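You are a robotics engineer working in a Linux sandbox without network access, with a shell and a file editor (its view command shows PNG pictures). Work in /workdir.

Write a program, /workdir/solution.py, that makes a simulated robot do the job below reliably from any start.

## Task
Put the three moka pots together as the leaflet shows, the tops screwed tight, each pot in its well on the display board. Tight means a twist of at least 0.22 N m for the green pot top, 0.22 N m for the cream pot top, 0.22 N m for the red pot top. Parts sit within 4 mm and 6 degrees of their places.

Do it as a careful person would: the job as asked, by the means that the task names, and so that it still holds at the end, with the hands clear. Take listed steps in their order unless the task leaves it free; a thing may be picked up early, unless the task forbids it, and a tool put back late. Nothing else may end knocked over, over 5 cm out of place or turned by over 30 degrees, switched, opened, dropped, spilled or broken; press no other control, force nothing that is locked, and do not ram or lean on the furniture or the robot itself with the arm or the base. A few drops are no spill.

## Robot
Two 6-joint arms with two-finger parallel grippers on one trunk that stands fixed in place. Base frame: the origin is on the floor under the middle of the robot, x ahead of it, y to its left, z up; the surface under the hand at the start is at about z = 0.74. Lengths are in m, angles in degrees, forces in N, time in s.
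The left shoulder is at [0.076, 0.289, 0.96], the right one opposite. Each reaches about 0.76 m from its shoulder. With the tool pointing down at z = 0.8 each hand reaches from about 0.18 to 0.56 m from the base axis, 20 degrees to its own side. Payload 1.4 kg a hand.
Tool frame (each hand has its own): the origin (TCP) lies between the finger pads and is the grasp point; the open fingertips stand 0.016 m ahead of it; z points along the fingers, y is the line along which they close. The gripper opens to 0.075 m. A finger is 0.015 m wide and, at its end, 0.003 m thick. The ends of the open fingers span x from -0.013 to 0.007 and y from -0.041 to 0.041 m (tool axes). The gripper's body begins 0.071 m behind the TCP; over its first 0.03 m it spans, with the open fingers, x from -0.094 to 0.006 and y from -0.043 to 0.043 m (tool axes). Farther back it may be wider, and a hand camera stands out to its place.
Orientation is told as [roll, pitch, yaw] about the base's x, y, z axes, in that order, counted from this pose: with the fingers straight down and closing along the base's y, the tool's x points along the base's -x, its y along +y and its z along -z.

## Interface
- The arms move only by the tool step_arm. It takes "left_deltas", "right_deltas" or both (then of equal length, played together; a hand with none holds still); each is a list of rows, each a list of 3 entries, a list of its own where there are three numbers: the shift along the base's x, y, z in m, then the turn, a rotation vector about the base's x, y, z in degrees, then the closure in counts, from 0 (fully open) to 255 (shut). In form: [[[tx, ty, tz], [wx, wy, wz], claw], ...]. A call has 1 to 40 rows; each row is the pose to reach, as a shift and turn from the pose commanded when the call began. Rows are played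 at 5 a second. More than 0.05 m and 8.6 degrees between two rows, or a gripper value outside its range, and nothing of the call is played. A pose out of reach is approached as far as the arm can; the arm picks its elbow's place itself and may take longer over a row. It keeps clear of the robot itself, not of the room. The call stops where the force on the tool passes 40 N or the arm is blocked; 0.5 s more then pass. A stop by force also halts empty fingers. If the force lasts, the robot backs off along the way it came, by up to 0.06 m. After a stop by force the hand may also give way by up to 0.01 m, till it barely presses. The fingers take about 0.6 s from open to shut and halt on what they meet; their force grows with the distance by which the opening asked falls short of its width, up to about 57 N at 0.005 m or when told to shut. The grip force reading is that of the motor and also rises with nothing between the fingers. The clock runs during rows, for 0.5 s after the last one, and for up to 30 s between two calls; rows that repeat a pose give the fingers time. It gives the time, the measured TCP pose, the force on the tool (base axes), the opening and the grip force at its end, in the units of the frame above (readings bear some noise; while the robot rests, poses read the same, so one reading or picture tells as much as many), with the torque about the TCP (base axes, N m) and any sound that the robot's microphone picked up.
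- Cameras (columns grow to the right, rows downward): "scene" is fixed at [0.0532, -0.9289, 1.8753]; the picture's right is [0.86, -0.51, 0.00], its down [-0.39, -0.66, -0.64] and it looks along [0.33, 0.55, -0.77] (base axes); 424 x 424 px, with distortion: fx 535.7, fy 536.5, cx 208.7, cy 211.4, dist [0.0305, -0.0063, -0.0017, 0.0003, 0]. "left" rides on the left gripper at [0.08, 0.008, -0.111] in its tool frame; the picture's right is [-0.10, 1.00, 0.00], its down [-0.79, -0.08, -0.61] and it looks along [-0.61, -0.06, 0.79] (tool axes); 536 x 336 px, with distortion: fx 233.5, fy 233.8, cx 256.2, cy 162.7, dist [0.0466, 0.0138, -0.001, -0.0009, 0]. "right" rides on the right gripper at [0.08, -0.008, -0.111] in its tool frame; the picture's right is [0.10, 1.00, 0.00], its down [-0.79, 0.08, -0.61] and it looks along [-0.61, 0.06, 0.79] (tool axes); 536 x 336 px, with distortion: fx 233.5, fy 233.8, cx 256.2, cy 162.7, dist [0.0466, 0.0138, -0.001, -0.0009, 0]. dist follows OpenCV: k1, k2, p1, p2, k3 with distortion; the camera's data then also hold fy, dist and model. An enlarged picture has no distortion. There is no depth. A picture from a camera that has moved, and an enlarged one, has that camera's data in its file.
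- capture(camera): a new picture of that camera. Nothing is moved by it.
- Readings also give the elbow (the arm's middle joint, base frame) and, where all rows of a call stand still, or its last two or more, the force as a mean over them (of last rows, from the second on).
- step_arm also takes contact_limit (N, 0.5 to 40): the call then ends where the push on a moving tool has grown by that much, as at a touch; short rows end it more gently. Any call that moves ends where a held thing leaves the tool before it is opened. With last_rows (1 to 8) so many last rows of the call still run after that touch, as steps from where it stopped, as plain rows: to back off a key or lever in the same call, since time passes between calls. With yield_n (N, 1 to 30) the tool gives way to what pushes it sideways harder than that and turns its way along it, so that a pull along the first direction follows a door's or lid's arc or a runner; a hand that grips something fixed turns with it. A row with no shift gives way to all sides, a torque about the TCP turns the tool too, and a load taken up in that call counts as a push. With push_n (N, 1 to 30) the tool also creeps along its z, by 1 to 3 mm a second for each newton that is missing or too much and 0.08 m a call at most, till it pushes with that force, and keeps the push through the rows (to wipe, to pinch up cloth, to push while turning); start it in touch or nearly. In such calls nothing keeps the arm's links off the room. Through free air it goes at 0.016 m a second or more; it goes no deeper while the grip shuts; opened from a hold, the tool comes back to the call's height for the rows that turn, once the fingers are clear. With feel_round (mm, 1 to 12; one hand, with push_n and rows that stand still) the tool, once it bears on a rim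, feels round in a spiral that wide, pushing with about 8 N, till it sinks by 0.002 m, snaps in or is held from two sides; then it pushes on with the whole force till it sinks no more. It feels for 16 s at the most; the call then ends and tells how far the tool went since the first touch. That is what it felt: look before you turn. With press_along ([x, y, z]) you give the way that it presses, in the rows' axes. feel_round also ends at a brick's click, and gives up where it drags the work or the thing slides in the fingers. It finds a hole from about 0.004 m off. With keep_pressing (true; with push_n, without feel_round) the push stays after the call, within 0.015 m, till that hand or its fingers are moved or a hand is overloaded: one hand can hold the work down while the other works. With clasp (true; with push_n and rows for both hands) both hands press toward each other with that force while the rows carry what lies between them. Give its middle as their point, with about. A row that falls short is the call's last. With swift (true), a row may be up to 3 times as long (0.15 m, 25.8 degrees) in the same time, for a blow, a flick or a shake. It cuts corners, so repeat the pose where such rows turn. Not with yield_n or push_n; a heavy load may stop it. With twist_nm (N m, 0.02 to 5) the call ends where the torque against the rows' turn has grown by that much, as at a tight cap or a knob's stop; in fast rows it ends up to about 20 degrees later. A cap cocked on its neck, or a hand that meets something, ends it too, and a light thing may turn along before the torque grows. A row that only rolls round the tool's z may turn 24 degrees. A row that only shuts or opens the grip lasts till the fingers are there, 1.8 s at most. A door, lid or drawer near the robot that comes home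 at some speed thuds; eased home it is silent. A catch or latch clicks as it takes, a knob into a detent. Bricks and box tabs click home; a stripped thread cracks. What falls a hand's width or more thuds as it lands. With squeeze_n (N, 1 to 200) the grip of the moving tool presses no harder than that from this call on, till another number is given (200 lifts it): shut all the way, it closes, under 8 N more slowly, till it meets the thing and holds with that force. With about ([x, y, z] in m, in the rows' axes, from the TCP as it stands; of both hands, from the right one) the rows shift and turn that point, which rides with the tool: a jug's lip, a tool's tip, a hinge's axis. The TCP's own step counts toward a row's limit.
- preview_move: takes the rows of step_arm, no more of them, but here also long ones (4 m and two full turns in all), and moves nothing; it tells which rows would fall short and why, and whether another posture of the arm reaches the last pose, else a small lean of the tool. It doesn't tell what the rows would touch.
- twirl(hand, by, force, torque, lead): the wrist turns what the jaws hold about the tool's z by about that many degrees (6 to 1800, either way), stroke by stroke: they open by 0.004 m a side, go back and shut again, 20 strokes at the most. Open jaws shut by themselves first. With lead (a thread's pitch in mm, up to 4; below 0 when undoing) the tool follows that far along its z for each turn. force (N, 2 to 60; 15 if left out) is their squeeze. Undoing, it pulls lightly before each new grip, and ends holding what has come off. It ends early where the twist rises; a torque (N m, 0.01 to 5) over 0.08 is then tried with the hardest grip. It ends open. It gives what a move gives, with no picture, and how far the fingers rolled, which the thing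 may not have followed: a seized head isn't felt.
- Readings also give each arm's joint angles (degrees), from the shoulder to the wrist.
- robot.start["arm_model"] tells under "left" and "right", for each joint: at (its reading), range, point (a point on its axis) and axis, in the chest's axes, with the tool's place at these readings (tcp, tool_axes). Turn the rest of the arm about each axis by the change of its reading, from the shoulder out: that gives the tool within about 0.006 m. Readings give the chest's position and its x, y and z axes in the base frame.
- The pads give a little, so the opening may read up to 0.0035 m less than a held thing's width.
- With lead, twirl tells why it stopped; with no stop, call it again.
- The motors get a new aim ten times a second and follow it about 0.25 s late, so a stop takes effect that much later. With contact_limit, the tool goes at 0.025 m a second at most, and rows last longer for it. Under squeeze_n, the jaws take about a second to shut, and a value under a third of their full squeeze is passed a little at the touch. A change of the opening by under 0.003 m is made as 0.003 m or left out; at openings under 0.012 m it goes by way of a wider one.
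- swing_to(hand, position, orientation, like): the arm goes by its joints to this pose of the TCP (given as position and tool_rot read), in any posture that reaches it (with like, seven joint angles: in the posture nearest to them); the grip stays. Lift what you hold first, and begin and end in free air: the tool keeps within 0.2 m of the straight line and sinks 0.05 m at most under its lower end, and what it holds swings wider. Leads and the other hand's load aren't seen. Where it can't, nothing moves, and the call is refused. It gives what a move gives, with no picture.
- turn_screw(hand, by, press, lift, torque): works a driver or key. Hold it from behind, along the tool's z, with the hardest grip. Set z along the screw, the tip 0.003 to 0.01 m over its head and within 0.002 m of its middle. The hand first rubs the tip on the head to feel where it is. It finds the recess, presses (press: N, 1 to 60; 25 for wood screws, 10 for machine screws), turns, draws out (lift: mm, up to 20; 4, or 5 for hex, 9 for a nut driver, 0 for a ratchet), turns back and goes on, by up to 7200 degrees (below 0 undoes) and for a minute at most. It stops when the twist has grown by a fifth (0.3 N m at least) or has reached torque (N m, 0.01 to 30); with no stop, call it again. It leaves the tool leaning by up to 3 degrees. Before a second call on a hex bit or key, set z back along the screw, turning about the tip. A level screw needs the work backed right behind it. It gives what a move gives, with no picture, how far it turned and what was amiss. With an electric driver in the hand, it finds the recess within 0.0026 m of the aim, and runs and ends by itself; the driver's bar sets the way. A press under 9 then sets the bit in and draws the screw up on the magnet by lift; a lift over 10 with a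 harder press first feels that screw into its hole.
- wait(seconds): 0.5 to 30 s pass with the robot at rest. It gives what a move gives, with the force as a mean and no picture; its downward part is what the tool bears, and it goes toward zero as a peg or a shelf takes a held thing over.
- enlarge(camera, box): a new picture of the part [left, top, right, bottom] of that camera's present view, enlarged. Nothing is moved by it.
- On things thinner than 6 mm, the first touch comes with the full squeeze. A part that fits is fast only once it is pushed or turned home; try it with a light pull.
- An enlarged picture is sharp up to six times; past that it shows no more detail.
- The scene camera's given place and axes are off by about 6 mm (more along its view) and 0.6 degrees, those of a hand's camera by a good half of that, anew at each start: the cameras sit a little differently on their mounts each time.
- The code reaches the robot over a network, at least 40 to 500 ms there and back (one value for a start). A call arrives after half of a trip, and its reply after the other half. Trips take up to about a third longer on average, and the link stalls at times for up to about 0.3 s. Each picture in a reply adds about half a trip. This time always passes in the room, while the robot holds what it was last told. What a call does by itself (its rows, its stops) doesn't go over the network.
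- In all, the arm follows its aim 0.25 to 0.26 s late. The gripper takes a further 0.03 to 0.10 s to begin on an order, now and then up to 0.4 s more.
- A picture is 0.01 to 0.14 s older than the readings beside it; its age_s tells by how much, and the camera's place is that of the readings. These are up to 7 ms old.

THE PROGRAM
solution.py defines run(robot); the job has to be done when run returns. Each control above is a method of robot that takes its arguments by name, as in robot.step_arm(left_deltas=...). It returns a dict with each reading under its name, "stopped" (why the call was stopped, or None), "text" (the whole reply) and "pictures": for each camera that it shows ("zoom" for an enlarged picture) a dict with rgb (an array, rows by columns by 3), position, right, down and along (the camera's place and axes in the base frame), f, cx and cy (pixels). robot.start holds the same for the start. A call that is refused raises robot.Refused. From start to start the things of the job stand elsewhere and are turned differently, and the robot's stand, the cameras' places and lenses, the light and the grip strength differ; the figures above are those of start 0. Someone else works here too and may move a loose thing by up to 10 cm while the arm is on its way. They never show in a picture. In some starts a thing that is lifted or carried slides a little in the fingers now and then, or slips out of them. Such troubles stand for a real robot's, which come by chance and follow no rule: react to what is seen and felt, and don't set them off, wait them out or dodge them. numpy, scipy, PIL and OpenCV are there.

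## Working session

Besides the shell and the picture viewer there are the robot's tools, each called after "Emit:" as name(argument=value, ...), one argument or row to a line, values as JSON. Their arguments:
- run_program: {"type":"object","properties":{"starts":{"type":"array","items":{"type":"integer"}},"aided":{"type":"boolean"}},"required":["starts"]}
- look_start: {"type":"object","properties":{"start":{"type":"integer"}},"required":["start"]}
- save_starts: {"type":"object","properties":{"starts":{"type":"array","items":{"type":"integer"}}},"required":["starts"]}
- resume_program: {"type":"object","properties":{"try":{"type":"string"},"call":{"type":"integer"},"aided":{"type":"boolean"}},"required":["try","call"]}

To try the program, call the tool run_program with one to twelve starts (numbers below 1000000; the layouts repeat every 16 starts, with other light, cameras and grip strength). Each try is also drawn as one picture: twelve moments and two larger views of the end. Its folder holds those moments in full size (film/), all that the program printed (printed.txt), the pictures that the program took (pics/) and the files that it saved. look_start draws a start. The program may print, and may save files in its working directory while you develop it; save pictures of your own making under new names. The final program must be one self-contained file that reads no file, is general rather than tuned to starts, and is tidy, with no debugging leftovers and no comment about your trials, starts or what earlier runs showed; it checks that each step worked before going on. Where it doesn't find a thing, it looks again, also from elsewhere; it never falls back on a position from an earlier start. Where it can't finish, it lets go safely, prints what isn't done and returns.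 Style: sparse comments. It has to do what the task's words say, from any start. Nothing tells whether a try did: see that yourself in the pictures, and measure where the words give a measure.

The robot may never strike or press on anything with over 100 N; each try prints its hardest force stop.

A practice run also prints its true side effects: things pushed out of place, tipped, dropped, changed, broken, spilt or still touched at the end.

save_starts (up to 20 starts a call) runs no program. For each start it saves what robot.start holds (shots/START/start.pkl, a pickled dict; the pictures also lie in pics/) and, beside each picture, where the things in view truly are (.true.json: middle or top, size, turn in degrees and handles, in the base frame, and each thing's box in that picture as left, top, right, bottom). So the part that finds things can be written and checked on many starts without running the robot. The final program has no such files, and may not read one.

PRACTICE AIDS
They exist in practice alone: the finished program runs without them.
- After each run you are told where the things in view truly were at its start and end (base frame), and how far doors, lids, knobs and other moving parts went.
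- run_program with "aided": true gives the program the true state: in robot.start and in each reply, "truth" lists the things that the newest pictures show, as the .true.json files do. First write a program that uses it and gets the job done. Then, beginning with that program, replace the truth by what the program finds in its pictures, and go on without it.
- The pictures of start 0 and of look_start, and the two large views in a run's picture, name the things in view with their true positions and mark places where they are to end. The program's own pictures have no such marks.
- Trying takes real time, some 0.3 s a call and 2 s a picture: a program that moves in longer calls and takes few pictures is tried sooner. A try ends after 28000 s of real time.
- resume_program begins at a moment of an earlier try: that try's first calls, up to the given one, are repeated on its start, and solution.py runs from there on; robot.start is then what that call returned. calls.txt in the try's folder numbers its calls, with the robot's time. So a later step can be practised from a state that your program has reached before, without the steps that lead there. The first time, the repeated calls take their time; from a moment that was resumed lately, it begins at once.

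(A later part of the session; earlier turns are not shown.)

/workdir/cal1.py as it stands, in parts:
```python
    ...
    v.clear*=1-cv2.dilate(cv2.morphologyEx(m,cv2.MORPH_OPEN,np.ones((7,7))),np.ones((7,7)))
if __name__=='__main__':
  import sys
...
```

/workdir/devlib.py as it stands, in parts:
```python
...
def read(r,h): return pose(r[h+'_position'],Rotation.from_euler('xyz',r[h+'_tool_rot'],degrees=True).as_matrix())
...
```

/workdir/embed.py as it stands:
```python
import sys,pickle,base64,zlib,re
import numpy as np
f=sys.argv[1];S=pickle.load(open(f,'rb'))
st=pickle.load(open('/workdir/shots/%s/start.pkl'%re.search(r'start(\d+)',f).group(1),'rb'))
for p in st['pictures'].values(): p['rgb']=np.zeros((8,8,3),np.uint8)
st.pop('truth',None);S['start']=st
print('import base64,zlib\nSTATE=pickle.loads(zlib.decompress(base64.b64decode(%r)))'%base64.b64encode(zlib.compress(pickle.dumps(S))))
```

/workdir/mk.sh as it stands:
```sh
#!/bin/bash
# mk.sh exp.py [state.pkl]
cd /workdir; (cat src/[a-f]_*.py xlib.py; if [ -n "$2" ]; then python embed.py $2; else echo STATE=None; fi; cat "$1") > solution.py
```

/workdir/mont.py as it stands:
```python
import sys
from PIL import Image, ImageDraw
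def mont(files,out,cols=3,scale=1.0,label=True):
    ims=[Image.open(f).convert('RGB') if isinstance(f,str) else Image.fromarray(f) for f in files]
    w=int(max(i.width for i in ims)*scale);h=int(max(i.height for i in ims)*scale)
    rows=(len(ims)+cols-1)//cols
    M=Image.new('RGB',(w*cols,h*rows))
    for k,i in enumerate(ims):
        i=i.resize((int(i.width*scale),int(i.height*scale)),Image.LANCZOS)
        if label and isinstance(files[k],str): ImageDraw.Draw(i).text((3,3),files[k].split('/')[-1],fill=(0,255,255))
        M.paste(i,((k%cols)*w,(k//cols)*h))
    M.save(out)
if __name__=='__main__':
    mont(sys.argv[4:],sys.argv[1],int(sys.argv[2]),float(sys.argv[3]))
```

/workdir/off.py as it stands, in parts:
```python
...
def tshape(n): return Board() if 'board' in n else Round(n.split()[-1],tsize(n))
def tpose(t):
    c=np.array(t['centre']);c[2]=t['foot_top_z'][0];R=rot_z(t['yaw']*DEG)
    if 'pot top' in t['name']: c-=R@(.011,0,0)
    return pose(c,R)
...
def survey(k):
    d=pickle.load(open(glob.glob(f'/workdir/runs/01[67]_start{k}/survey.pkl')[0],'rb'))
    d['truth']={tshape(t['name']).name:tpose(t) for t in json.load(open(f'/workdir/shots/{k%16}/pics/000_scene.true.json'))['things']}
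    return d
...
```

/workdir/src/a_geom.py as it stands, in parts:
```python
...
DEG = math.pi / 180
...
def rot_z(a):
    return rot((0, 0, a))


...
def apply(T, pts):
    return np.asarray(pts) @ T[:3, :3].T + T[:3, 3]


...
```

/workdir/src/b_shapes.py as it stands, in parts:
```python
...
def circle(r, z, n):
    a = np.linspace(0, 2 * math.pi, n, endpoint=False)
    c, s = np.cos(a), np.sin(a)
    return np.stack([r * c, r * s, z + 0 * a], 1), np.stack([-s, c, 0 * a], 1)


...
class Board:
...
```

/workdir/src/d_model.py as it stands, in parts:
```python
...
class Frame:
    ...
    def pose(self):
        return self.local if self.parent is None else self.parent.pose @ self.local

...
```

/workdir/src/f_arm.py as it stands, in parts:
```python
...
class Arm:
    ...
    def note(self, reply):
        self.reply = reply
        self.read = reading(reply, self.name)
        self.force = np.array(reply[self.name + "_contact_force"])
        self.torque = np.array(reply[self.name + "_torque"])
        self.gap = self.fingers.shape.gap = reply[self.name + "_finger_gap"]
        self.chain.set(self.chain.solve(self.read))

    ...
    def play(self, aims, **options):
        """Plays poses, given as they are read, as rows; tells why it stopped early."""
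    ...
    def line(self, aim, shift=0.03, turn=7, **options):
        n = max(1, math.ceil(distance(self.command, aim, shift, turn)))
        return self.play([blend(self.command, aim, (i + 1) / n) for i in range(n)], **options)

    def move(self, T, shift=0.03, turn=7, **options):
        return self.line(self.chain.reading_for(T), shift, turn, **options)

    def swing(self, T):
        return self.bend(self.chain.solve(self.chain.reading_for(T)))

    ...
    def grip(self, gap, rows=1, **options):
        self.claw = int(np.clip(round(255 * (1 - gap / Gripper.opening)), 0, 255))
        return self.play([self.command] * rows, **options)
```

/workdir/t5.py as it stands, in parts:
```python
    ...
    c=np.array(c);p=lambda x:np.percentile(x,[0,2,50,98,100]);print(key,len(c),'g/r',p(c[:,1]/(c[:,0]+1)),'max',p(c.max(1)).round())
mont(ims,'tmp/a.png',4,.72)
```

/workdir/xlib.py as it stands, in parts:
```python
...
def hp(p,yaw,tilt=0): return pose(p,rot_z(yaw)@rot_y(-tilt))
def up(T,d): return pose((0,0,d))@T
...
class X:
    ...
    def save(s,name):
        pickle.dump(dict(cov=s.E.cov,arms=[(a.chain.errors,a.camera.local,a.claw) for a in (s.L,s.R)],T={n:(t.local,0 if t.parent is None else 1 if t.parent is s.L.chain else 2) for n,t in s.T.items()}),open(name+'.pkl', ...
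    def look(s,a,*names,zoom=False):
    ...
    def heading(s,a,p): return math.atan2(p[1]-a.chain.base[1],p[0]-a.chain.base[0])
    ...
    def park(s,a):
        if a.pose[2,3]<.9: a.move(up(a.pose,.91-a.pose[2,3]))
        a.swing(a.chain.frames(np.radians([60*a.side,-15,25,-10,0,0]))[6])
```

```bash
cd /workdir && cat xlib.py exp2.py exp3.py exp4.py
```

```text
import pickle
np.set_printoptions(precision=2,suppress=True,linewidth=190)
def tsize(n): return 0 if ('small' in n or 'green' in n) else 1 if ('medium' in n or 'cream' in n) else 2
def tshape(n): return Board() if 'board' in n else Round(n.split()[-1],tsize(n))
def tpose(t):
    c=np.array(t['centre']);c[2]=t['foot_top_z'][0];R=rot_z(t['yaw']*DEG)
    if 'pot top' in t['name']: c-=R@(.011,0,0)
    return pose(c,R)
def hp(p,yaw,tilt=0): return pose(p,rot_z(yaw)@rot_y(-tilt))
def up(T,d): return pose((0,0,d))@T
def yaw_of(T): return math.atan2(-T[0,1],T[1,1])
class Spy:
    def __init__(s,robot): s.r=robot;s.start=robot.start;s.Refused=robot.Refused;s.truth={};s.n=0;s.note(s.start)
    def note(s,r):
        t=r.get('truth')
        if t:
            for x in (t['things'] if isinstance(t,dict) else t): s.truth[tshape(x['name']).name if x['name'].split()[-1] in KINDS+('board',) else x['name']]=x
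        return r
    def __getattr__(s,k):
        def f(**kw):
            s.n+=1;return s.note(getattr(s.r,k)(**kw))
        return f
class X:
    def __init__(s,robot,state=None):
        s.robot=robot=Spy(robot)
        if state: robot.start=state['start'];now=robot.wait(seconds=.5);robot.capture(camera='scene')
        s.E=E=Filter();s.L=Arm(robot,E,'left');s.R=Arm(robot,E,'right');s.T={}
        if state is None: s.robot.capture(camera='scene')
        for sh in [Board()]+[Round(k,i) for k in KINDS for i in range(3)]:
            s.T[sh.name]=Frame(E,sh).put(tpose(robot.truth[sh.name]) if state is None else np.eye(4),spread(1,1,.3,.05,.05,.5 if sh.kind=='board' else 0))
        if state:
            E.cov=state['cov']
            for a,(e,m,c) in zip((s.L,s.R),state['arms']): a.chain.errors=e;a.camera.local=m;a.claw=c;a.note(now);a.command=a.read
            for n,(l,p) in state['T'].items(): s.T[n].local=l;s.T[n].parent={0:None,1:s.L.chain,2:s.R.chain}[p]
    def save(s,name):
        pickle.dump(dict(cov=s.E.cov,arms=[(a.chain.errors,a.camera.local,a.claw) for a in (s.L,s.R)],T={n:(t.local,0 if t.parent is None else 1 if t.parent is s.L.chain else 2) for n,t in s.T.items()}),open(name+'.pkl','wb'));print('SAVED',name,'call',s.robot.n)
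    def look(s,a,*names,zoom=False):
        v=a.picture([135,15,403,183] if zoom else None);s.moved=False
        for n,t in s.T.items():
            if n in s.robot.truth and t.parent is None and norm(t.at-tpose(s.robot.truth[n])[:3,3])>.02: print('MOVED',n);t.put(tpose(s.robot.truth[n]),spread(2,2,.3,.05,.05,0));s.moved=True
        r=a.camera.observe(v,list(s.T.values()))
        for n in names:
            t=s.T[n];tr=s.robot.truth[n];g=r.get(t)
            print('  see',n,g and '%.2f %.2f %s'%g,'est',t.at*1e3,'tilt %.1f'%(math.acos(min(1,t.pose[2,2]))/DEG),'true',tpose(tr)[:3,3]*1e3,'tilt',tr['tilt'],'yaw',tr['yaw'])
        return r
    def show(s,a,tag):
        r=a.reply
        print(tag,'#%d t%.0f'%(s.robot.n,r['t']),'at',a.pose[:3,3]*1e3,'lag',(a.read[:3,3]-a.command[:3,3])*1e3,rotvec(a.read[:3,:3]@a.command[:3,:3].T)/DEG,'F',a.force,'T',a.torque,'gap %.1f'%(a.gap*1e3),r[a.name+'_gripper_force'],{k:v for k,v in r.items() if not k.startswith(('left_','right_','chest','left joints','right joints')) and k not in('t','text','pictures','truth','arm_model') and v} or '')
    def heading(s,a,p): return math.atan2(p[1]-a.chain.base[1],p[0]-a.chain.base[0])
    def over(s,a,T):
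        if a.pose[2,3]<.9: a.move(up(a.pose,.91-a.pose[2,3]))
        a.swing(up(T,max(0,.91-T[2,3])));a.move(T)
    def pick(s,a,n,z,open_=.075,squeeze=25,yaw=None,tilt=0):
        t=s.T[n];yaw=s.heading(a,t.at) if yaw is None else yaw
        G=lambda:hp(t.at+(0,0,z),yaw,tilt)@pose((0,0,.016))
        s.over(a,up(G(),.07));s.look(a,n);a.grip(open_)
        a.move(up(G(),t.shape.height-z+.008));s.look(a,n,zoom=True)
        if s.moved: return s.pick(a,n,z,open_,squeeze,yaw,tilt)
        a.nudge(G());s.show(a,'down');print('  miss',(a.pose[:3,3]-G()[:3,3])*1e3)
        if norm(a.pose[:3,3]-G()[:3,3])>.0006: a.nudge(G());print('  miss',(a.pose[:3,3]-G()[:3,3])*1e3)
        a.grip(0,squeeze_n=squeeze);s.show(a,'shut')
        t.put(inv(a.pose)@t.pose,spread(1.5,1.5,1,2,3,0),a.chain)
        a.move(up(a.pose,.06),.015);s.show(a,'lift');s.look(a,n,zoom=True);print('  in hand',t.local[:3,3]*1e3)
    def hand_for(s,a,n,p,yaw):
        t=s.T[n];R=t.local[:3,:3];ax=R[:,2];c=np.cross(ax,UP);M=rot(unit(c)*math.asin(norm(c)))
        M=rot_z(yaw-yaw_of(M))@M
        return pose(p-M@t.local[:3,3],M)
    def place(s,a,n,on,off,hover,short=0,yaw=None,open_=.075,tilt=0):
        t=s.T[n];P=lambda:apply(s.T[on].pose,off);yaw=s.heading(a,P()) if yaw is None else yaw
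        G=lambda d:s.hand_for(a,n,P()+(0,0,d),yaw)
        s.over(a,G(hover+.04));s.look(a,n,on)
        a.move(G(hover),.02);s.look(a,n,on)
        a.nudge(G(hover-.002));print('  miss',(t.at-P())*1e3)
        a.nudge(G(short),.004);s.show(a,'set');print('  miss',(t.at-P())*1e3);s.look(a,n,on,zoom=True)
        s.release(a,n,P(),open_)
    def release(s,a,n,p,open_=.075):
        a.grip(open_);s.show(a,'open');s.T[n].put(pose(p),spread(1.5,1.5,1.5,2,2,0))
        a.move(up(a.pose,.04),.015);s.look(a,n,zoom=True)
    def park(s,a):
        if a.pose[2,3]<.9: a.move(up(a.pose,.91-a.pose[2,3]))
        a.swing(a.chain.frames(np.radians([60*a.side,-15,25,-10,0,0]))[6])
def run(robot):
    x=X(robot,STATE);L,R=x.L,x.R;a=R
    x.robot.capture(camera='scene')
    n='red top';t=x.T[n];H=t.shape.height;yaw=x.heading(a,t.at)
    G=lambda d:hp(t.at+(0,0,H-d),yaw)@pose((-.003,0,.016))
    x.over(a,G(-.05));x.look(a,n);a.grip(.045)
    a.move(G(-.008));x.look(a,n,zoom=True)
    a.nudge(G(.018));x.show(a,'in')
    a.grip(.075,4,squeeze_n=200);x.show(a,'opened');x.look(a,n,zoom=True)
    t.put(inv(a.pose)@t.pose,spread(1.5,1.5,1,2,3,0),a.chain)
    a.move(up(a.pose,.01),.005);x.show(a,'lift');x.look(a,n,zoom=True)
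    a.move(up(a.pose,.02),.005);x.show(a,'lift');x.look(a,n,zoom=True);print(t.local[:3,3]*1e3,rotvec(t.local[:3,:3])/DEG)
    x.save('s3')
def state(x,a,n,b,tag):
    x.robot.enlarge(camera=a.name,box=[135,0,403,168]);T=x.robot.truth
    print(tag,'#%d'%x.robot.n,'yaw %.1f'%(yaw_of(a.pose)/DEG),'z %.1f'%(a.pose[2,3]*1e3),'lag',(a.read[:3,3]-a.command[:3,3])*1e3,'%.1f'%(rotvec(a.read[:3,:3]@a.command[:3,:3].T)[2]/DEG),'F',a.force,'Tz',a.torque[2],'gap %.1f'%(a.gap*1e3),'top',T[n]['yaw'],T[n]['tilt'],T[n]['foot_top_z'][0],'boiler',T[b]['yaw'],a.reply['stopped'] or '',a.reply.get('sound',''))
def run(robot):
    x=X(robot,STATE);L,R=x.L,x.R;a=R
    n='red top';b='large boiler';t=x.T[n];H=t.shape.height;yaw=x.heading(a,t.at)
    G=lambda d:hp(t.at+(0,0,H-d),yaw)@pose((-.007,0,.016))
    x.over(a,G(-.05));x.look(a,n);a.grip(.045)
    a.move(G(-.008));x.look(a,n,zoom=True)
    a.nudge(G(.018));a.grip(.075,1,squeeze_n=200);x.show(a,'opened')
    t.put(inv(a.pose)@t.pose,spread(1.5,1.5,1,2,3,0),a.chain)
    a.move(up(a.pose,.12),.015);x.look(a,n,zoom=True);print(t.local[:3,3]*1e3,rotvec(t.local[:3,:3])/DEG)
    P=lambda:apply(x.T[b].pose,(0,0,x.T[b].shape.height));yaw=x.heading(a,P())+100*DEG
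    G=lambda d,y=0:x.hand_for(a,n,P()+(0,0,d),yaw+y*DEG)
    a.swing(G(.04));x.look(a,n,b);a.move(G(.012));x.look(a,n,b);a.nudge(G(.010));x.save('s3')
    for d in (.004,0,-.003,-.006,-.009):
        a.move(G(d),.002);state(x,a,n,b,'down %.0f'%(d*1e3))
        if a.force[2]>9: break
    for y in range(20,201,20):
        a.play([G(d,-y+k) for k in (15,10,5,0)]);state(x,a,n,b,'turn %d'%y)
    x.save('s4')
    print({k:v for k,v in x.robot.truth.items() if 'rack' in k or 'leaf' in k})
def state(x,a,n,b,tag):
    x.robot.enlarge(camera=a.name,box=[135,0,403,168]);T=x.robot.truth
    print(tag,'#%d'%x.robot.n,'yaw %.1f'%(yaw_of(a.pose)/DEG),'z %.1f'%(a.pose[2,3]*1e3),'lag',(a.read[:3,3]-a.command[:3,3])*1e3,'%.1f'%(rotvec(a.read[:3,:3]@a.command[:3,:3].T)[2]/DEG),'F',a.force,'Tz',a.torque[2],'gap %.1f'%(a.gap*1e3),'top',T[n]['yaw'],T[n]['tilt'],T[n]['foot_top_z'][0],'boiler',T[b]['yaw'],a.reply['stopped'] or '',a.reply.get('sound',''))
def run(robot):
    x=X(robot,STATE);L,R=x.L,x.R;a=R
    n='red top';b='large boiler';t=x.T[n]
    P=lambda:apply(x.T[b].pose,(0,0,x.T[b].shape.height));yaw=x.heading(a,P())+100*DEG
    G=lambda d,y=0:a.chain.reading_for(x.hand_for(a,n,P()+(0,0,d),yaw+y*DEG))
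    for stroke in range(3):
        d=(t.at-P())[2]
        x.save('s5_%d'%stroke);a.grip(.042);a.play([G(d,y) for y in range(-192,1,8)]);a.grip(.075);state(x,a,n,b,'regrip')
        for y in range(20,201,20):
            d=(t.at-P())[2]-.005
            a.play([G(d,-y+k) for k in (15,10,5,0)]);state(x,a,n,b,'turn %d'%y)
            if abs(x.robot.truth[b]['yaw']-37)>70 or abs(a.torque[2])>.5: x.save('s5');return
```

View /workdir/start0/pics/000_scene.png

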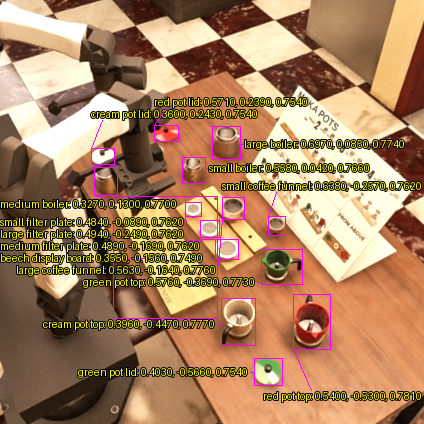

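```bash
cd /workdir && ls pics tmp | head -60; ls runs; python - <<'E'
import json
d=json.load(open('shots/0/pics/000_scene.true.json'))
for t in d['things']: print(t)
E
```

```text
pics:

tmp:
a.png
b.png
cal_004_start0.pkl
cal_004_start7.pkl
cal_004_start9.pkl
meas1.pkl
r1.pkl
r2.pkl
scenes0.png
scenes1.png
scenes2.png
scenes3.png
scenes_rest.png
002_start10
002_start9
003_start0
004_start0
004_start7
004_start9
005_start1
005_start10
005_start12
005_start2
005_start8
006_start1
007_start1
008_start7
009_start7
010_start7
011_start7
012_start7
013_start7
014_start7
015_start7
016_start16
016_start17
016_start18
016_start19
016_start20
016_start21
016_start22
016_start23
017_start24
017_start25
017_start26
017_start27
017_start28
017_start29
017_start30
017_start31
{'name': 'beech display board', 'centre': [0.355, -0.156, 0.749], 'size': [0.38, 0.12, 0.019], 'yaw': -93.0, 'tilt': 0, 'foot_top_z': [0.74, 0.759], 'box': [113, 196, 217, 318]}
{'name': 'small boiler', 'centre': [0.558, 0.042, 0.766], 'size': [0.064, 0.064, 0.052], 'yaw': -31.0, 'tilt': 0, 'foot_top_z': [0.74, 0.792], 'box': [182, 157, 205, 183]}
{'name': 'small coffee funnel', 'centre': [0.638, -0.257, 0.762], 'size': [0.045, 0.045, 0.044], 'yaw': -94.0, 'tilt': 0, 'foot_top_z': [0.74, 0.784], 'box': [268, 216, 285, 235]}
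{'name': 'small filter plate', 'centre': [0.484, -0.089, 0.762], 'size': [0.046, 0.046, 0.008], 'yaw': -87.0, 'tilt': 0, 'foot_top_z': [0.758, 0.765], 'box': [185, 202, 201, 216]}
{'name': 'green pot lid', 'centre': [0.403, -0.566, 0.754], 'size': [0.061, 0.061, 0.029], 'yaw': 165.0, 'tilt': 0, 'foot_top_z': [0.74, 0.769], 'box': [254, 358, 282, 385]}
{'name': 'medium boiler', 'centre': [0.327, 0.13, 0.77], 'size': [0.074, 0.074, 0.06], 'yaw': -156.0, 'tilt': 0, 'foot_top_z': [0.74, 0.8], 'box': [94, 167, 117, 195]}
{'name': 'medium coffee funnel', 'centre': [0.485, 0.139, 0.766], 'size': [0.052, 0.052, 0.052], 'yaw': -80.0, 'tilt': 0, 'foot_top_z': [0.74, 0.792]}
{'name': 'medium filter plate', 'centre': [0.489, -0.169, 0.762], 'size': [0.053, 0.053, 0.008], 'yaw': -87.0, 'tilt': 0, 'foot_top_z': [0.758, 0.765], 'box': [200, 220, 219, 237]}
{'name': 'cream pot lid', 'centre': [0.36, 0.243, 0.754], 'size': [0.068, 0.068, 0.029], 'yaw': -81.0, 'tilt': 0, 'foot_top_z': [0.74, 0.769], 'box': [91, 148, 114, 164]}
{'name': 'large boiler', 'centre': [0.697, 0.085, 0.774], 'size': [0.084, 0.084, 0.068], 'yaw': 73.0, 'tilt': 0, 'foot_top_z': [0.74, 0.808], 'box': [212, 126, 240, 159]}
{'name': 'large coffee funnel', 'centre': [0.563, -0.164, 0.776], 'size': [0.059, 0.059, 0.06], 'yaw': -87.0, 'tilt': 0, 'foot_top_z': [0.746, 0.806], 'box': [222, 197, 244, 219]}
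{'name': 'large filter plate', 'centre': [0.494, -0.249, 0.762], 'size': [0.06, 0.06, 0.008], 'yaw': -87.0, 'tilt': 0, 'foot_top_z': [0.758, 0.765], 'box': [215, 239, 238, 259]}
{'name': 'red pot lid', 'centre': [0.571, 0.239, 0.754], 'size': [0.075, 0.075, 0.029], 'yaw': -96.0, 'tilt': 0, 'foot_top_z': [0.74, 0.769], 'box': [154, 125, 178, 141]}
{'name': 'green pot top', 'centre': [0.576, -0.369, 0.773], 'size': [0.105, 0.061, 0.066], 'yaw': -26.0, 'tilt': 0, 'foot_top_z': [0.74, 0.806], 'box': [261, 249, 302, 284]}
{'name': 'cream pot top', 'centre': [0.396, -0.447, 0.777], 'size': [0.112, 0.068, 0.074], 'yaw': -156.0, 'tilt': 0, 'foot_top_z': [0.74, 0.814], 'box': [221, 298, 255, 345]}
{'name': 'red pot top', 'centre': [0.54, -0.53, 0.781], 'size': [0.119, 0.075, 0.082], 'yaw': 58.0, 'tilt': 0, 'foot_top_z': [0.74, 0.822], 'box': [293, 294, 330, 349]}
```

```bash
cd /workdir && ls runs/003_start0/pics runs/002_start9/pics | head -60; cat > lay.py <<'E'
from off import *
def rack_of(tr):
    a,b=tr['small plate'][:3,3],tr['large plate'][:3,3];R=rot_z(math.atan2(*(b-a)[1::-1]));return pose((a+b)/2*(1,1,0)+(0,0,.74),R)@pose((0,.031,0))
def layout(k): return {tshape(t['name']).name:tpose(t) for t in json.load(open(f'/workdir/shots/{k%16}/pics/000_scene.true.json'))['things']}
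if __name__=='__main__':
  ims=[]
  for k in range(16):
    tr=layout(k);im=np.full((230,400,3),255,np.uint8);S=280
    px=lambda p:(int(200-p[1]*S),int(235-p[0]*S))
    for n,T in tr.items():
        if 'board' in n:
            cv2.polylines(im,[np.array([px(apply(T,(sx*.19,sy*.06,0))) for sx,sy in((1,1),(1,-1),(-1,-1),(-1,1))])],True,(150,120,0))
            for w,r in zip(Board.wells,Board.well_radii): cv2.circle(im,px(apply(T,w)),int(r*S),(150,120,0))
        else:
            s=tshape(n);col={'boiler':(0,0,0),'funnel':(0,0,255),'plate':(150,150,150),'top':(255,0,0),'lid':(0,160,0)}[s.kind]
            cv2.circle(im,px(T[:3,3]),int(s.radius*S),col);cv2.putText(im,str(s.size),tuple(np.add(px(T[:3,3]),(-3,3))),0,.3,col)
            if s.kind=='top': cv2.line(im,px(apply(T,(s.radius,0,0))),px(apply(T,(s.radius+.033,0,0))),col,2)
    for sd in(1,-1): cv2.circle(im,px((.06,.3*sd)),int(.53*S),(220,220,220));cv2.circle(im,px((.06,.3*sd)),3,(0,0,0))
    cv2.putText(im,str(k)+' n%d'%len(tr),(5,15),0,.5,(0,0,0));cv2.rectangle(im,(0,0),(399,229),(0,0,0));ims.append(im)
  from PIL import Image
  Image.fromarray(np.vstack([np.hstack(ims[i:i+4]) for i in range(0,16,4)])).save('tmp/a.png')
E
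rm -f tmp/a.png; python lay.py
```

```text
runs/002_start9/pics:
000_left.json
000_left.png
000_right.json
000_right.png
000_scene.json
000_scene.png
001_zoom.json
001_zoom.png
002_zoom.json
002_zoom.png
003_zoom.json
003_zoom.png
004_zoom.json
004_zoom.png
005_zoom.json
005_zoom.png

runs/003_start0/pics:
000_left.json
000_left.png
000_right.json
000_right.png
000_scene.json
000_scene.png
```

View /workdir/tmp/a.png

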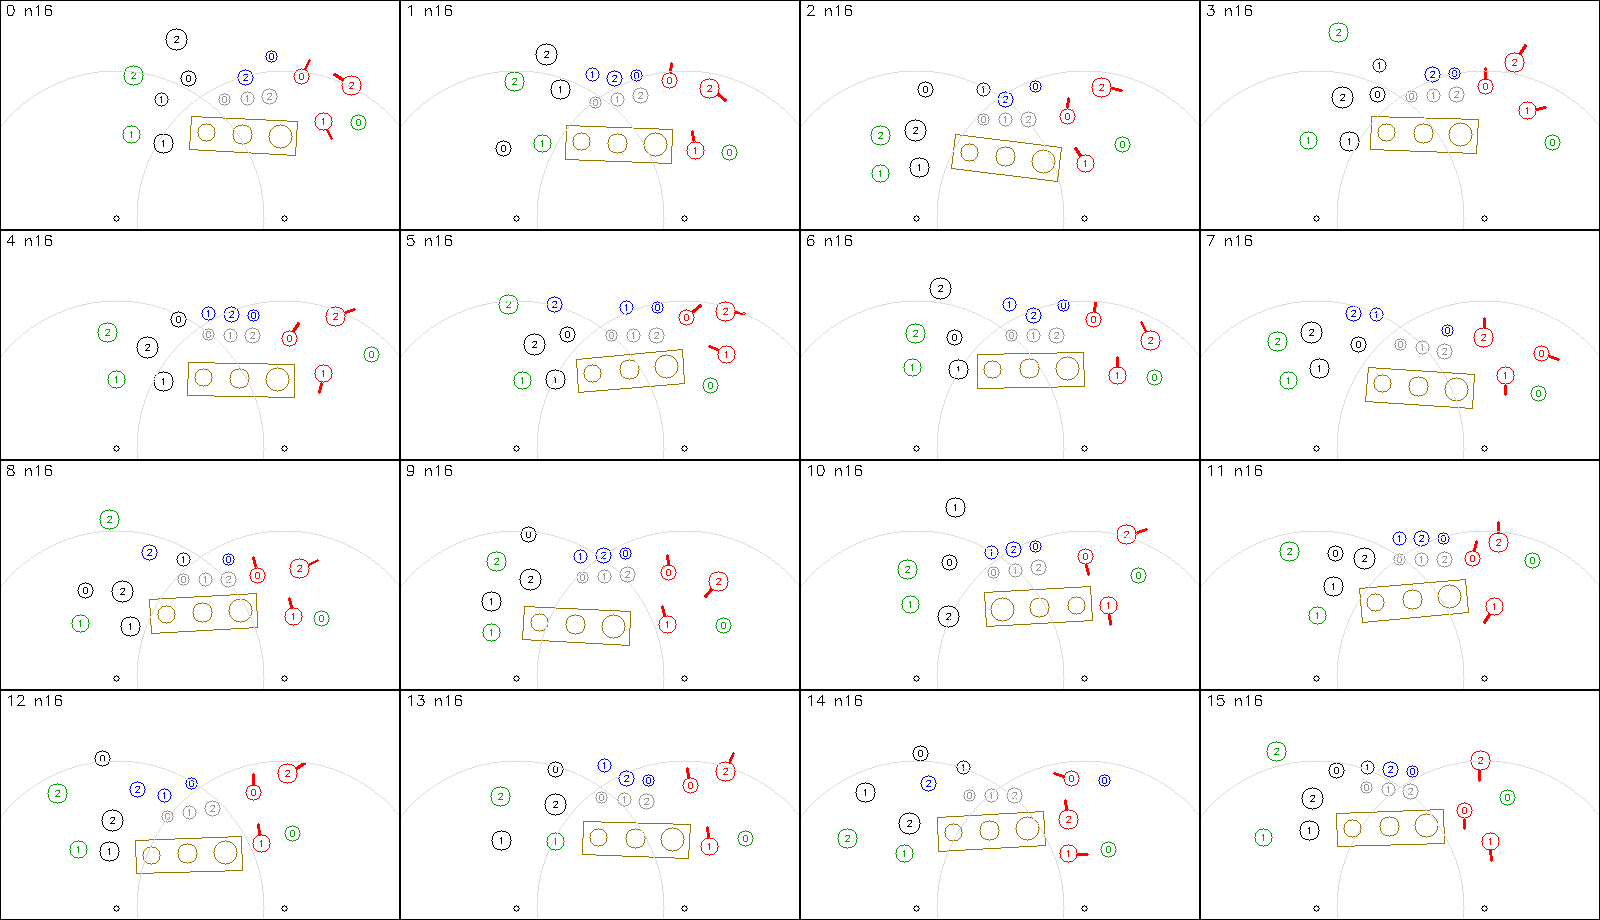

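```bash
cd /workdir && cat mont.py; python - <<'E'
from PIL import Image
import glob
for f in sorted(glob.glob('runs/002_start*/pics/*zoom.png')): print(f,Image.open(f).size)
E
cat runs/013_start7/printed.txt | cut -c1-200 | tail -22; cat runs/015_start7/printed.txt | cut -c1-200 | tail -32
```

```text
import sys
from PIL import Image, ImageDraw
def mont(files,out,cols=3,scale=1.0,label=True):
    ims=[Image.open(f).convert('RGB') if isinstance(f,str) else Image.fromarray(f) for f in files]
    w=int(max(i.width for i in ims)*scale);h=int(max(i.height for i in ims)*scale)
    rows=(len(ims)+cols-1)//cols
    M=Image.new('RGB',(w*cols,h*rows))
    for k,i in enumerate(ims):
        i=i.resize((int(i.width*scale),int(i.height*scale)),Image.LANCZOS)
        if label and isinstance(files[k],str): ImageDraw.Draw(i).text((3,3),files[k].split('/')[-1],fill=(0,255,255))
        M.paste(i,((k%cols)*w,(k//cols)*h))
    M.save(out)
if __name__=='__main__':
    mont(sys.argv[4:],sys.argv[1],int(sys.argv[2]),float(sys.argv[3]))
runs/002_start10/pics/001_zoom.png (424, 424)
runs/002_start10/pics/002_zoom.png (424, 424)
runs/002_start10/pics/003_zoom.png (424, 424)
runs/002_start10/pics/004_zoom.png (424, 424)
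runs/002_start10/pics/005_zoom.png (424, 424)
runs/002_start10/pics/006_zoom.png (424, 424)
runs/002_start10/pics/007_zoom.png (424, 424)
runs/002_start10/pics/008_zoom.png (424, 424)
runs/002_start9/pics/001_zoom.png (424, 424)
runs/002_start9/pics/002_zoom.png (424, 424)
runs/002_start9/pics/003_zoom.png (424, 424)
runs/002_start9/pics/004_zoom.png (424, 424)
runs/002_start9/pics/005_zoom.png (424, 424)
  see red top 0.60 0.70 True est [ 268.07 -203.49  859.2 ] tilt 0.5 true [ 268.99 -204.23  859.  ] tilt 1 yaw 123.0
  see large boiler 0.69 0.26 True est [ 271.35 -202.83  751.79] tilt 0.3 true [ 271. -203.  752.] tilt 0 yaw 37.0
  see red top 0.61 0.70 True est [ 270.58 -201.14  832.69] tilt 0.2 true [ 270.99 -202.23  832.  ] tilt 0 yaw 123.0
  see large boiler 0.69 0.17 False est [ 271.35 -202.81  751.78] tilt 0.3 true [ 271. -203.  752.] tilt 0 yaw 37.0
SAVED s3 call 18
down 4 #20 yaw 124.8 z 904.3 lag [-0.18  0.25  1.22] 0.0 F [ 0.7 -1.4  0.2] Tz 0.01 gap 52.2 top 123.0 0 0.825 boiler 37.0  
down 0 #22 yaw 124.9 z 900.2 lag [-0.72  0.53  1.04] 0.1 F [ 0.5 -0.5  0.9] Tz 0.02 gap 52.2 top 124.0 0 0.82 boiler 37.0  
down -3 #24 yaw 124.8 z 897.3 lag [-0.59  0.21  1.16] 0.0 F [-0.2 -0.8  1.7] Tz 0.03 gap 52.5 top 124.0 0 0.817 boiler 37.0  
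down -6 #26 yaw 124.9 z 895.6 lag [-0.75  0.3   2.47] 0.1 F [1.9 0.7 8.5] Tz 0.06 gap 52.5 top 124.0 0 0.816 boiler 37.0  
down -9 #28 yaw 124.9 z 895.2 lag [-0.51 -0.12  5.09] 0.1 F [ 2.1 -0.1 14.9] Tz 0.1 gap 52.5 top 124.0 0 0.816 boiler 37.0  
turn 20 #30 yaw 106.8 z 895.0 lag [ 0.87 -5.46  5.05] 0.7 F [-1.8 -0.1 10.8] Tz 0.07 gap 52.5 top 106.0 1 0.816 boiler 37.0  
turn 40 #32 yaw 86.9 z 894.8 lag [ 0.61 -4.97  4.95] 0.8 F [-0.6 -1.  10.1] Tz 0.06 gap 52.5 top 86.0 0 0.816 boiler 37.0  
turn 60 #34 yaw 66.8 z 894.7 lag [ 0.14 -5.5   4.65] 0.7 F [-0.9 -0.6 10.7] Tz 0.05 gap 52.5 top 66.0 0 0.816 boiler 37.0  
turn 80 #36 yaw 46.7 z 894.5 lag [ 0.08 -4.75  4.25] 0.6 F [0.2 0.2 8. ] Tz 0.02 gap 52.5 top 46.0 0 0.816 boiler 37.0  
turn 100 #38 yaw 26.7 z 894.3 lag [-0.05 -4.54  3.65] 0.6 F [ 0.  -0.4  8.9] Tz 0.04 gap 52.5 top 26.0 0 0.815 boiler 37.0  
turn 120 #40 yaw 7.0 z 894.5 lag [ 0.19 -4.7   3.35] 0.9 F [-1.6 -0.4  7.7] Tz 0.1 gap 52.5 top 6.0 0 0.815 boiler 37.0  
turn 140 #42 yaw -13.4 z 894.5 lag [ 0.22 -4.82  2.75] 0.5 F [3.6 1.5 6.6] Tz 0.1 gap 52.5 top -14.0 1 0.815 boiler 37.0  
turn 160 #44 yaw -33.4 z 894.6 lag [ 0.06 -4.29  2.25] 0.5 F [3.4 0.7 7.5] Tz 0.09 gap 52.5 top -34.0 1 0.815 boiler 37.0  
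turn 180 #46 yaw -53.2 z 894.5 lag [-0.34 -4.42  1.65] 0.6 F [ 4.4 -0.5  8.7] Tz 0.09 gap 52.5 top -55.0 1 0.814 boiler 37.0  
turn 200 #48 yaw -73.3 z 894.5 lag [-0.25 -5.    1.25] 0.5 F [3.5 1.1 4.6] Tz 0.06 gap 52.5 top -74.0 1 0.814 boiler 37.0  
SAVED s4 call 48
{'beech parts rack': {'name': 'beech parts rack', 'centre': [0.449, -0.085, 0.75], 'size': [0.25, 0.125, 0.02], 'yaw': -99.0, 'tilt': 0, 'foot_top_z': [0.74, 0.76]}, 'moka pot leaflet': {'name': 'moka
turn 60 #12 yaw 65.4 z 893.9 lag [-1.19  1.01  5.28] 0.7 F [ 1.2  0.5 17.9] Tz 0.01 gap 52.5 top -133.0 0 0.814 boiler 36.0  
turn 80 #14 yaw 45.1 z 893.7 lag [-1.09  1.97  5.24] 0.4 F [ 3.3  0.8 18.1] Tz 0.02 gap 52.5 top -154.0 0 0.814 boiler 35.0  
turn 100 #16 yaw 25.3 z 893.5 lag [-1.76  2.06  5.12] 0.5 F [ 1.8 -2.4 18.5] Tz 0.05 gap 52.5 top -174.0 1 0.813 boiler 35.0  
turn 120 #18 yaw 5.3 z 893.4 lag [-1.52  2.6   5.25] 0.5 F [ 1.3 -2.2 18.4] Tz 0.02 gap 52.5 top 166.0 1 0.813 boiler 34.0  
turn 140 #20 yaw -14.7 z 893.6 lag [-1.44  2.85  5.38] 0.5 F [ 1.2 -3.2 18.7] Tz 0.03 gap 52.5 top 146.0 1 0.813 boiler 33.0  
turn 160 #22 yaw -34.7 z 893.4 lag [-1.28  2.77  5.  ] 0.5 F [ 2.8 -3.8 17.7] Tz 0.07 gap 52.5 top 126.0 1 0.813 boiler 33.0  
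turn 180 #24 yaw -54.7 z 893.3 lag [-1.17  2.87  4.99] 0.5 F [ 1.9 -5.5 19.4] Tz 0.02 gap 52.5 top 106.0 1 0.813 boiler 33.0  
turn 200 #26 yaw -74.8 z 892.8 lag [-0.97  3.1   4.59] 0.4 F [-0.1 -4.9 19.5] Tz 0.06 gap 52.5 top 86.0 1 0.812 boiler 33.0  
SAVED s5_1 call 26
regrip #30 yaw 124.0 z 892.4 lag [-1.04  3.09  0.08] -0.7 F [ 0.6 -2.4  1.5] Tz 0.01 gap 51.4 top 87.0 0 0.813 boiler 34.0  
turn 20 #32 yaw 105.0 z 891.1 lag [-1.39  1.96  4.18] 0.3 F [-1.6  0.  17.6] Tz 0.07 gap 51.4 top 68.0 0 0.813 boiler 34.0  
turn 40 #34 yaw 85.0 z 890.9 lag [-1.05  2.43  5.2 ] 0.2 F [-0.9 -1.7 19.1] Tz 0.06 gap 51.4 top 48.0 0 0.812 boiler 34.0  
turn 60 #36 yaw 65.1 z 890.6 lag [-0.95  2.39  5.09] 0.4 F [-0.5 -0.5 18.2] Tz 0.05 gap 51.4 top 28.0 0 0.812 boiler 33.0  
turn 80 #38 yaw 45.0 z 890.6 lag [-0.74  2.94  5.34] 0.3 F [ 0.4 -0.8 19.1] Tz 0.05 gap 51.4 top 8.0 0 0.812 boiler 33.0  
turn 100 #40 yaw 25.2 z 890.2 lag [-0.72  3.64  4.98] 0.4 F [-0.8 -1.2 15.6] Tz 0.05 gap 51.4 top -12.0 0 0.812 boiler 33.0  
turn 120 #42 yaw 5.4 z 890.2 lag [-0.58  3.87  5.21] 0.6 F [ 0.  -2.5 16.9] Tz 0.06 gap 51.4 top -32.0 0 0.812 boiler 33.0  
turn 140 #44 yaw -14.6 z 890.0 lag [0.1  3.63 5.02] 0.6 F [-0.3 -2.6 17.7] Tz 0.09 gap 51.4 top -52.0 0 0.812 boiler 33.0  
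turn 160 #46 yaw -34.5 z 889.8 lag [-0.13  4.04  4.97] 0.7 F [ 0.  -2.1 19.2] Tz 0.03 gap 51.4 top -72.0 0 0.812 boiler 33.0  
turn 180 #48 yaw -54.6 z 889.7 lag [0.18 3.55 4.98] 0.6 F [ 0.1 -2.8 19.9] Tz 0.05 gap 51.4 top -92.0 0 0.811 boiler 33.0  
turn 200 #50 yaw -74.6 z 889.3 lag [0.38 3.38 4.69] 0.6 F [-0.5 -4.7 20.2] Tz 0.08 gap 51.4 top -112.0 0 0.811 boiler 33.0  
SAVED s5_2 call 50
regrip #54 yaw 124.0 z 889.3 lag [-1.09  2.57  0.48] -0.7 F [ 0.6  0.  -0.2] Tz -0.04 gap 50.0 top -113.0 1 0.811 boiler 33.0  
turn 20 #56 yaw 104.6 z 888.3 lag [-1.15  1.84  4.45] -0.1 F [-1.9 -0.9 14.3] Tz 0.09 gap 50.0 top -132.0 0 0.811 boiler 33.0  
turn 40 #58 yaw 84.9 z 887.9 lag [-1.52  2.92  5.04] 0.1 F [ 1.1 -0.1 17.3] Tz 0.1 gap 50.0 top -152.0 1 0.811 boiler 33.0  
turn 60 #60 yaw 64.9 z 887.8 lag [-1.21  2.37  5.31] 0.2 F [-0.7 -0.6 15.9] Tz 0.01 gap 50.0 top -172.0 0 0.811 boiler 33.0  
turn 80 #62 yaw 44.9 z 887.3 lag [-1.31  3.53  4.87] 0.2 F [-2.6 -1.7 18.5] Tz 0.08 gap 50.0 top 168.0 0 0.811 boiler 32.0  
turn 100 #64 yaw 25.0 z 887.3 lag [-1.18  3.71  5.29] 0.2 F [ 1.6 -0.8 19.5] Tz 0.06 gap 50.0 top 148.0 0 0.81 boiler 32.0  
turn 120 #66 yaw 5.2 z 886.9 lag [-0.74  4.06  4.92] 0.4 F [ 0.4 -1.9 18.4] Tz 0.07 gap 50.0 top 128.0 0 0.81 boiler 32.0  
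turn 140 #68 yaw -14.3 z 886.5 lag [-0.56  4.    4.83] 0.9 F [-0.2 -2.  20.1] Tz 0.11 gap 50.0 top 108.0 0 0.81 boiler 32.0  
turn 160 #70 yaw -32.0 z 886.5 lag [-0.69  2.82  5.17] 3.2 F [ 0.2 -2.  21.3] Tz 0.42 gap 50.0 top 91.0 0 0.81 boiler 31.0  
turn 180 #72 yaw -51.9 z 886.3 lag [-0.78  3.43  4.92] 3.3 F [-0.1 -1.4 21.2] Tz 0.5 gap 50.0 top 71.0 0 0.81 boiler 12.0  
turn 200 #74 yaw -72.3 z 885.5 lag [-1.47  3.66  4.34] 2.9 F [-0.5 -3.8 21.3] Tz 0.43 gap 50.0 top 50.0 0 0.81 boiler -8.0  
```

```bash
cd /workdir && rm -f tmp/a.png; python mont.py tmp/a.png 3 1.0 runs/002_start9/pics/00[1-5]_zoom.png
```

```text
(no output)
```

View /workdir/tmp/a.png

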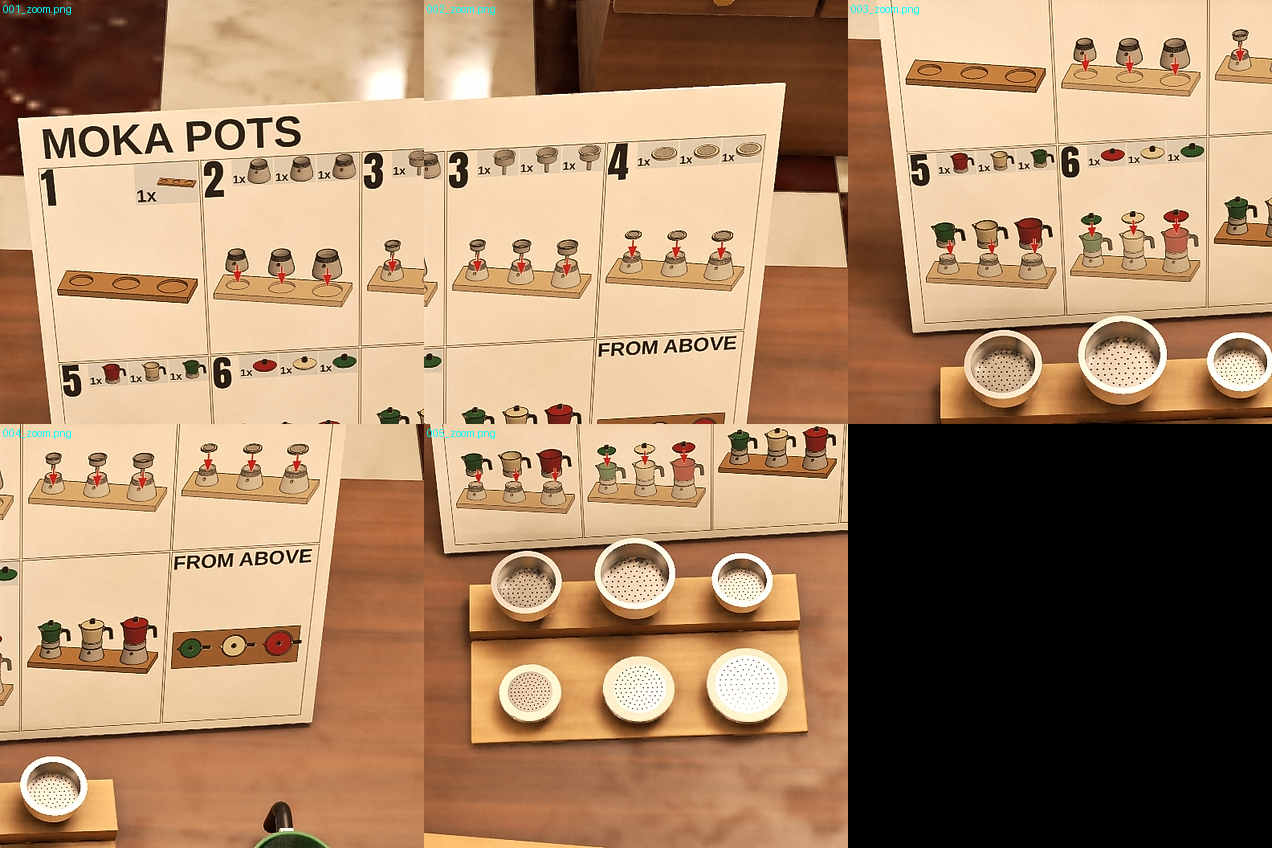

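```bash
cd /workdir && cat exp1.py; cat > exp5.py <<'E'
def run(robot):
    x=X(robot,None);a=x.R
    def lag(): return (a.read[:3,3]-a.command[:3,3])*1e3
    def rest(tag,n=5):
        out=[lag()]
        for k in range(n): a.note(x.robot.wait(seconds=.7));out.append(lag())
        print(tag,' '.join(str(np.round(o,1)) for o in out),'F',a.force)
    x.park(x.L)
    for p,t in (((.35,-.3,.93),0),((.33,.05,.9),0),((.3,.2,.9),25),((.3,.28,.9),45),((.25,-.45,.9),0)):
        T=hp(p,x.heading(a,p),t*DEG);a.swing(T);rest('swing')
        a.move(up(T,-.03));rest('down ')
        a.move(pose((.001,0,0))@up(T,-.03));rest('x+1  ',3)
        a.move(pose((.001,.002,0))@up(T,-.03));rest('y+2  ',3)
        a.move(pose((.001,.002,0))@up(T,-.045),.004);rest('slow ',3)
        a.move(T)
    x.look(a);B=x.T['display board'];p=apply(B.pose,(.13,.005,.012));T=hp(p+(0,0,.016),x.heading(a,p))
    a.swing(up(T,.12));x.look(a);a.move(up(T,.05));x.look(a);a.grip(.01);a.move(up(T,.015));rest('hover',3)
    print(a.move(up(T,-.012),.004,contact_limit=8),a.reply['text'][:300]);print('z',(a.pose[2,3]-T[2,3])*1e3,a.force);rest('stop',2)
    a.move(up(T,.015));rest('back',6)
    a.move(up(T,.003));print(a.play([a.command]*8,push_n=10),a.reply['text'][:300]);print('z',(a.pose[2,3]-T[2,3])*1e3,a.force);rest('push',2);a.command=a.read
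    a.move(up(T,.015));rest('back',6)
    a.move(up(T,.003));a.move(up(T,-.006),.003);rest('press',8)
    a.move(up(T,.015));rest('back',6)
    print(x.robot.enlarge(camera='right',box=[100,0,260,160])['pictures']['zoom']['rgb'].shape,list(a.reply))
E
./mk.sh exp5.py
```

```text
def run(robot):
    x=X(robot);L,R=x.L,x.R
    x.look(L);x.look(R);x.park(R)
    for i,tilt in ((1,0),(2,28*DEG)):
        s=SIZES[i];b=x.T[s+' boiler'];h=b.shape.height
        x.pick(L,s+' boiler',h-.009,tilt=tilt)
        x.place(L,s+' boiler','display board',Board.wells[i]+(0,0,Board.floor),.016,tilt=tilt)
        f=x.T[s+' funnel']
        x.pick(L,s+' funnel',f.shape.height-.005,tilt=28*DEG,squeeze=15)
        x.place(L,s+' funnel',s+' boiler',(0,0,h+.0012-f.shape.height),f.shape.height+.006,short=.005,tilt=tilt)
    x.park(L);x.save('s1')
    for i in (1,2):
        s=SIZES[i];f=x.T[s+' funnel']
        x.pick(R,s+' plate',.002,squeeze=15)
        x.place(R,s+' plate',s+' funnel',(0,0,f.shape.height-.0026),.012,short=.001)
    x.save('s2')
```

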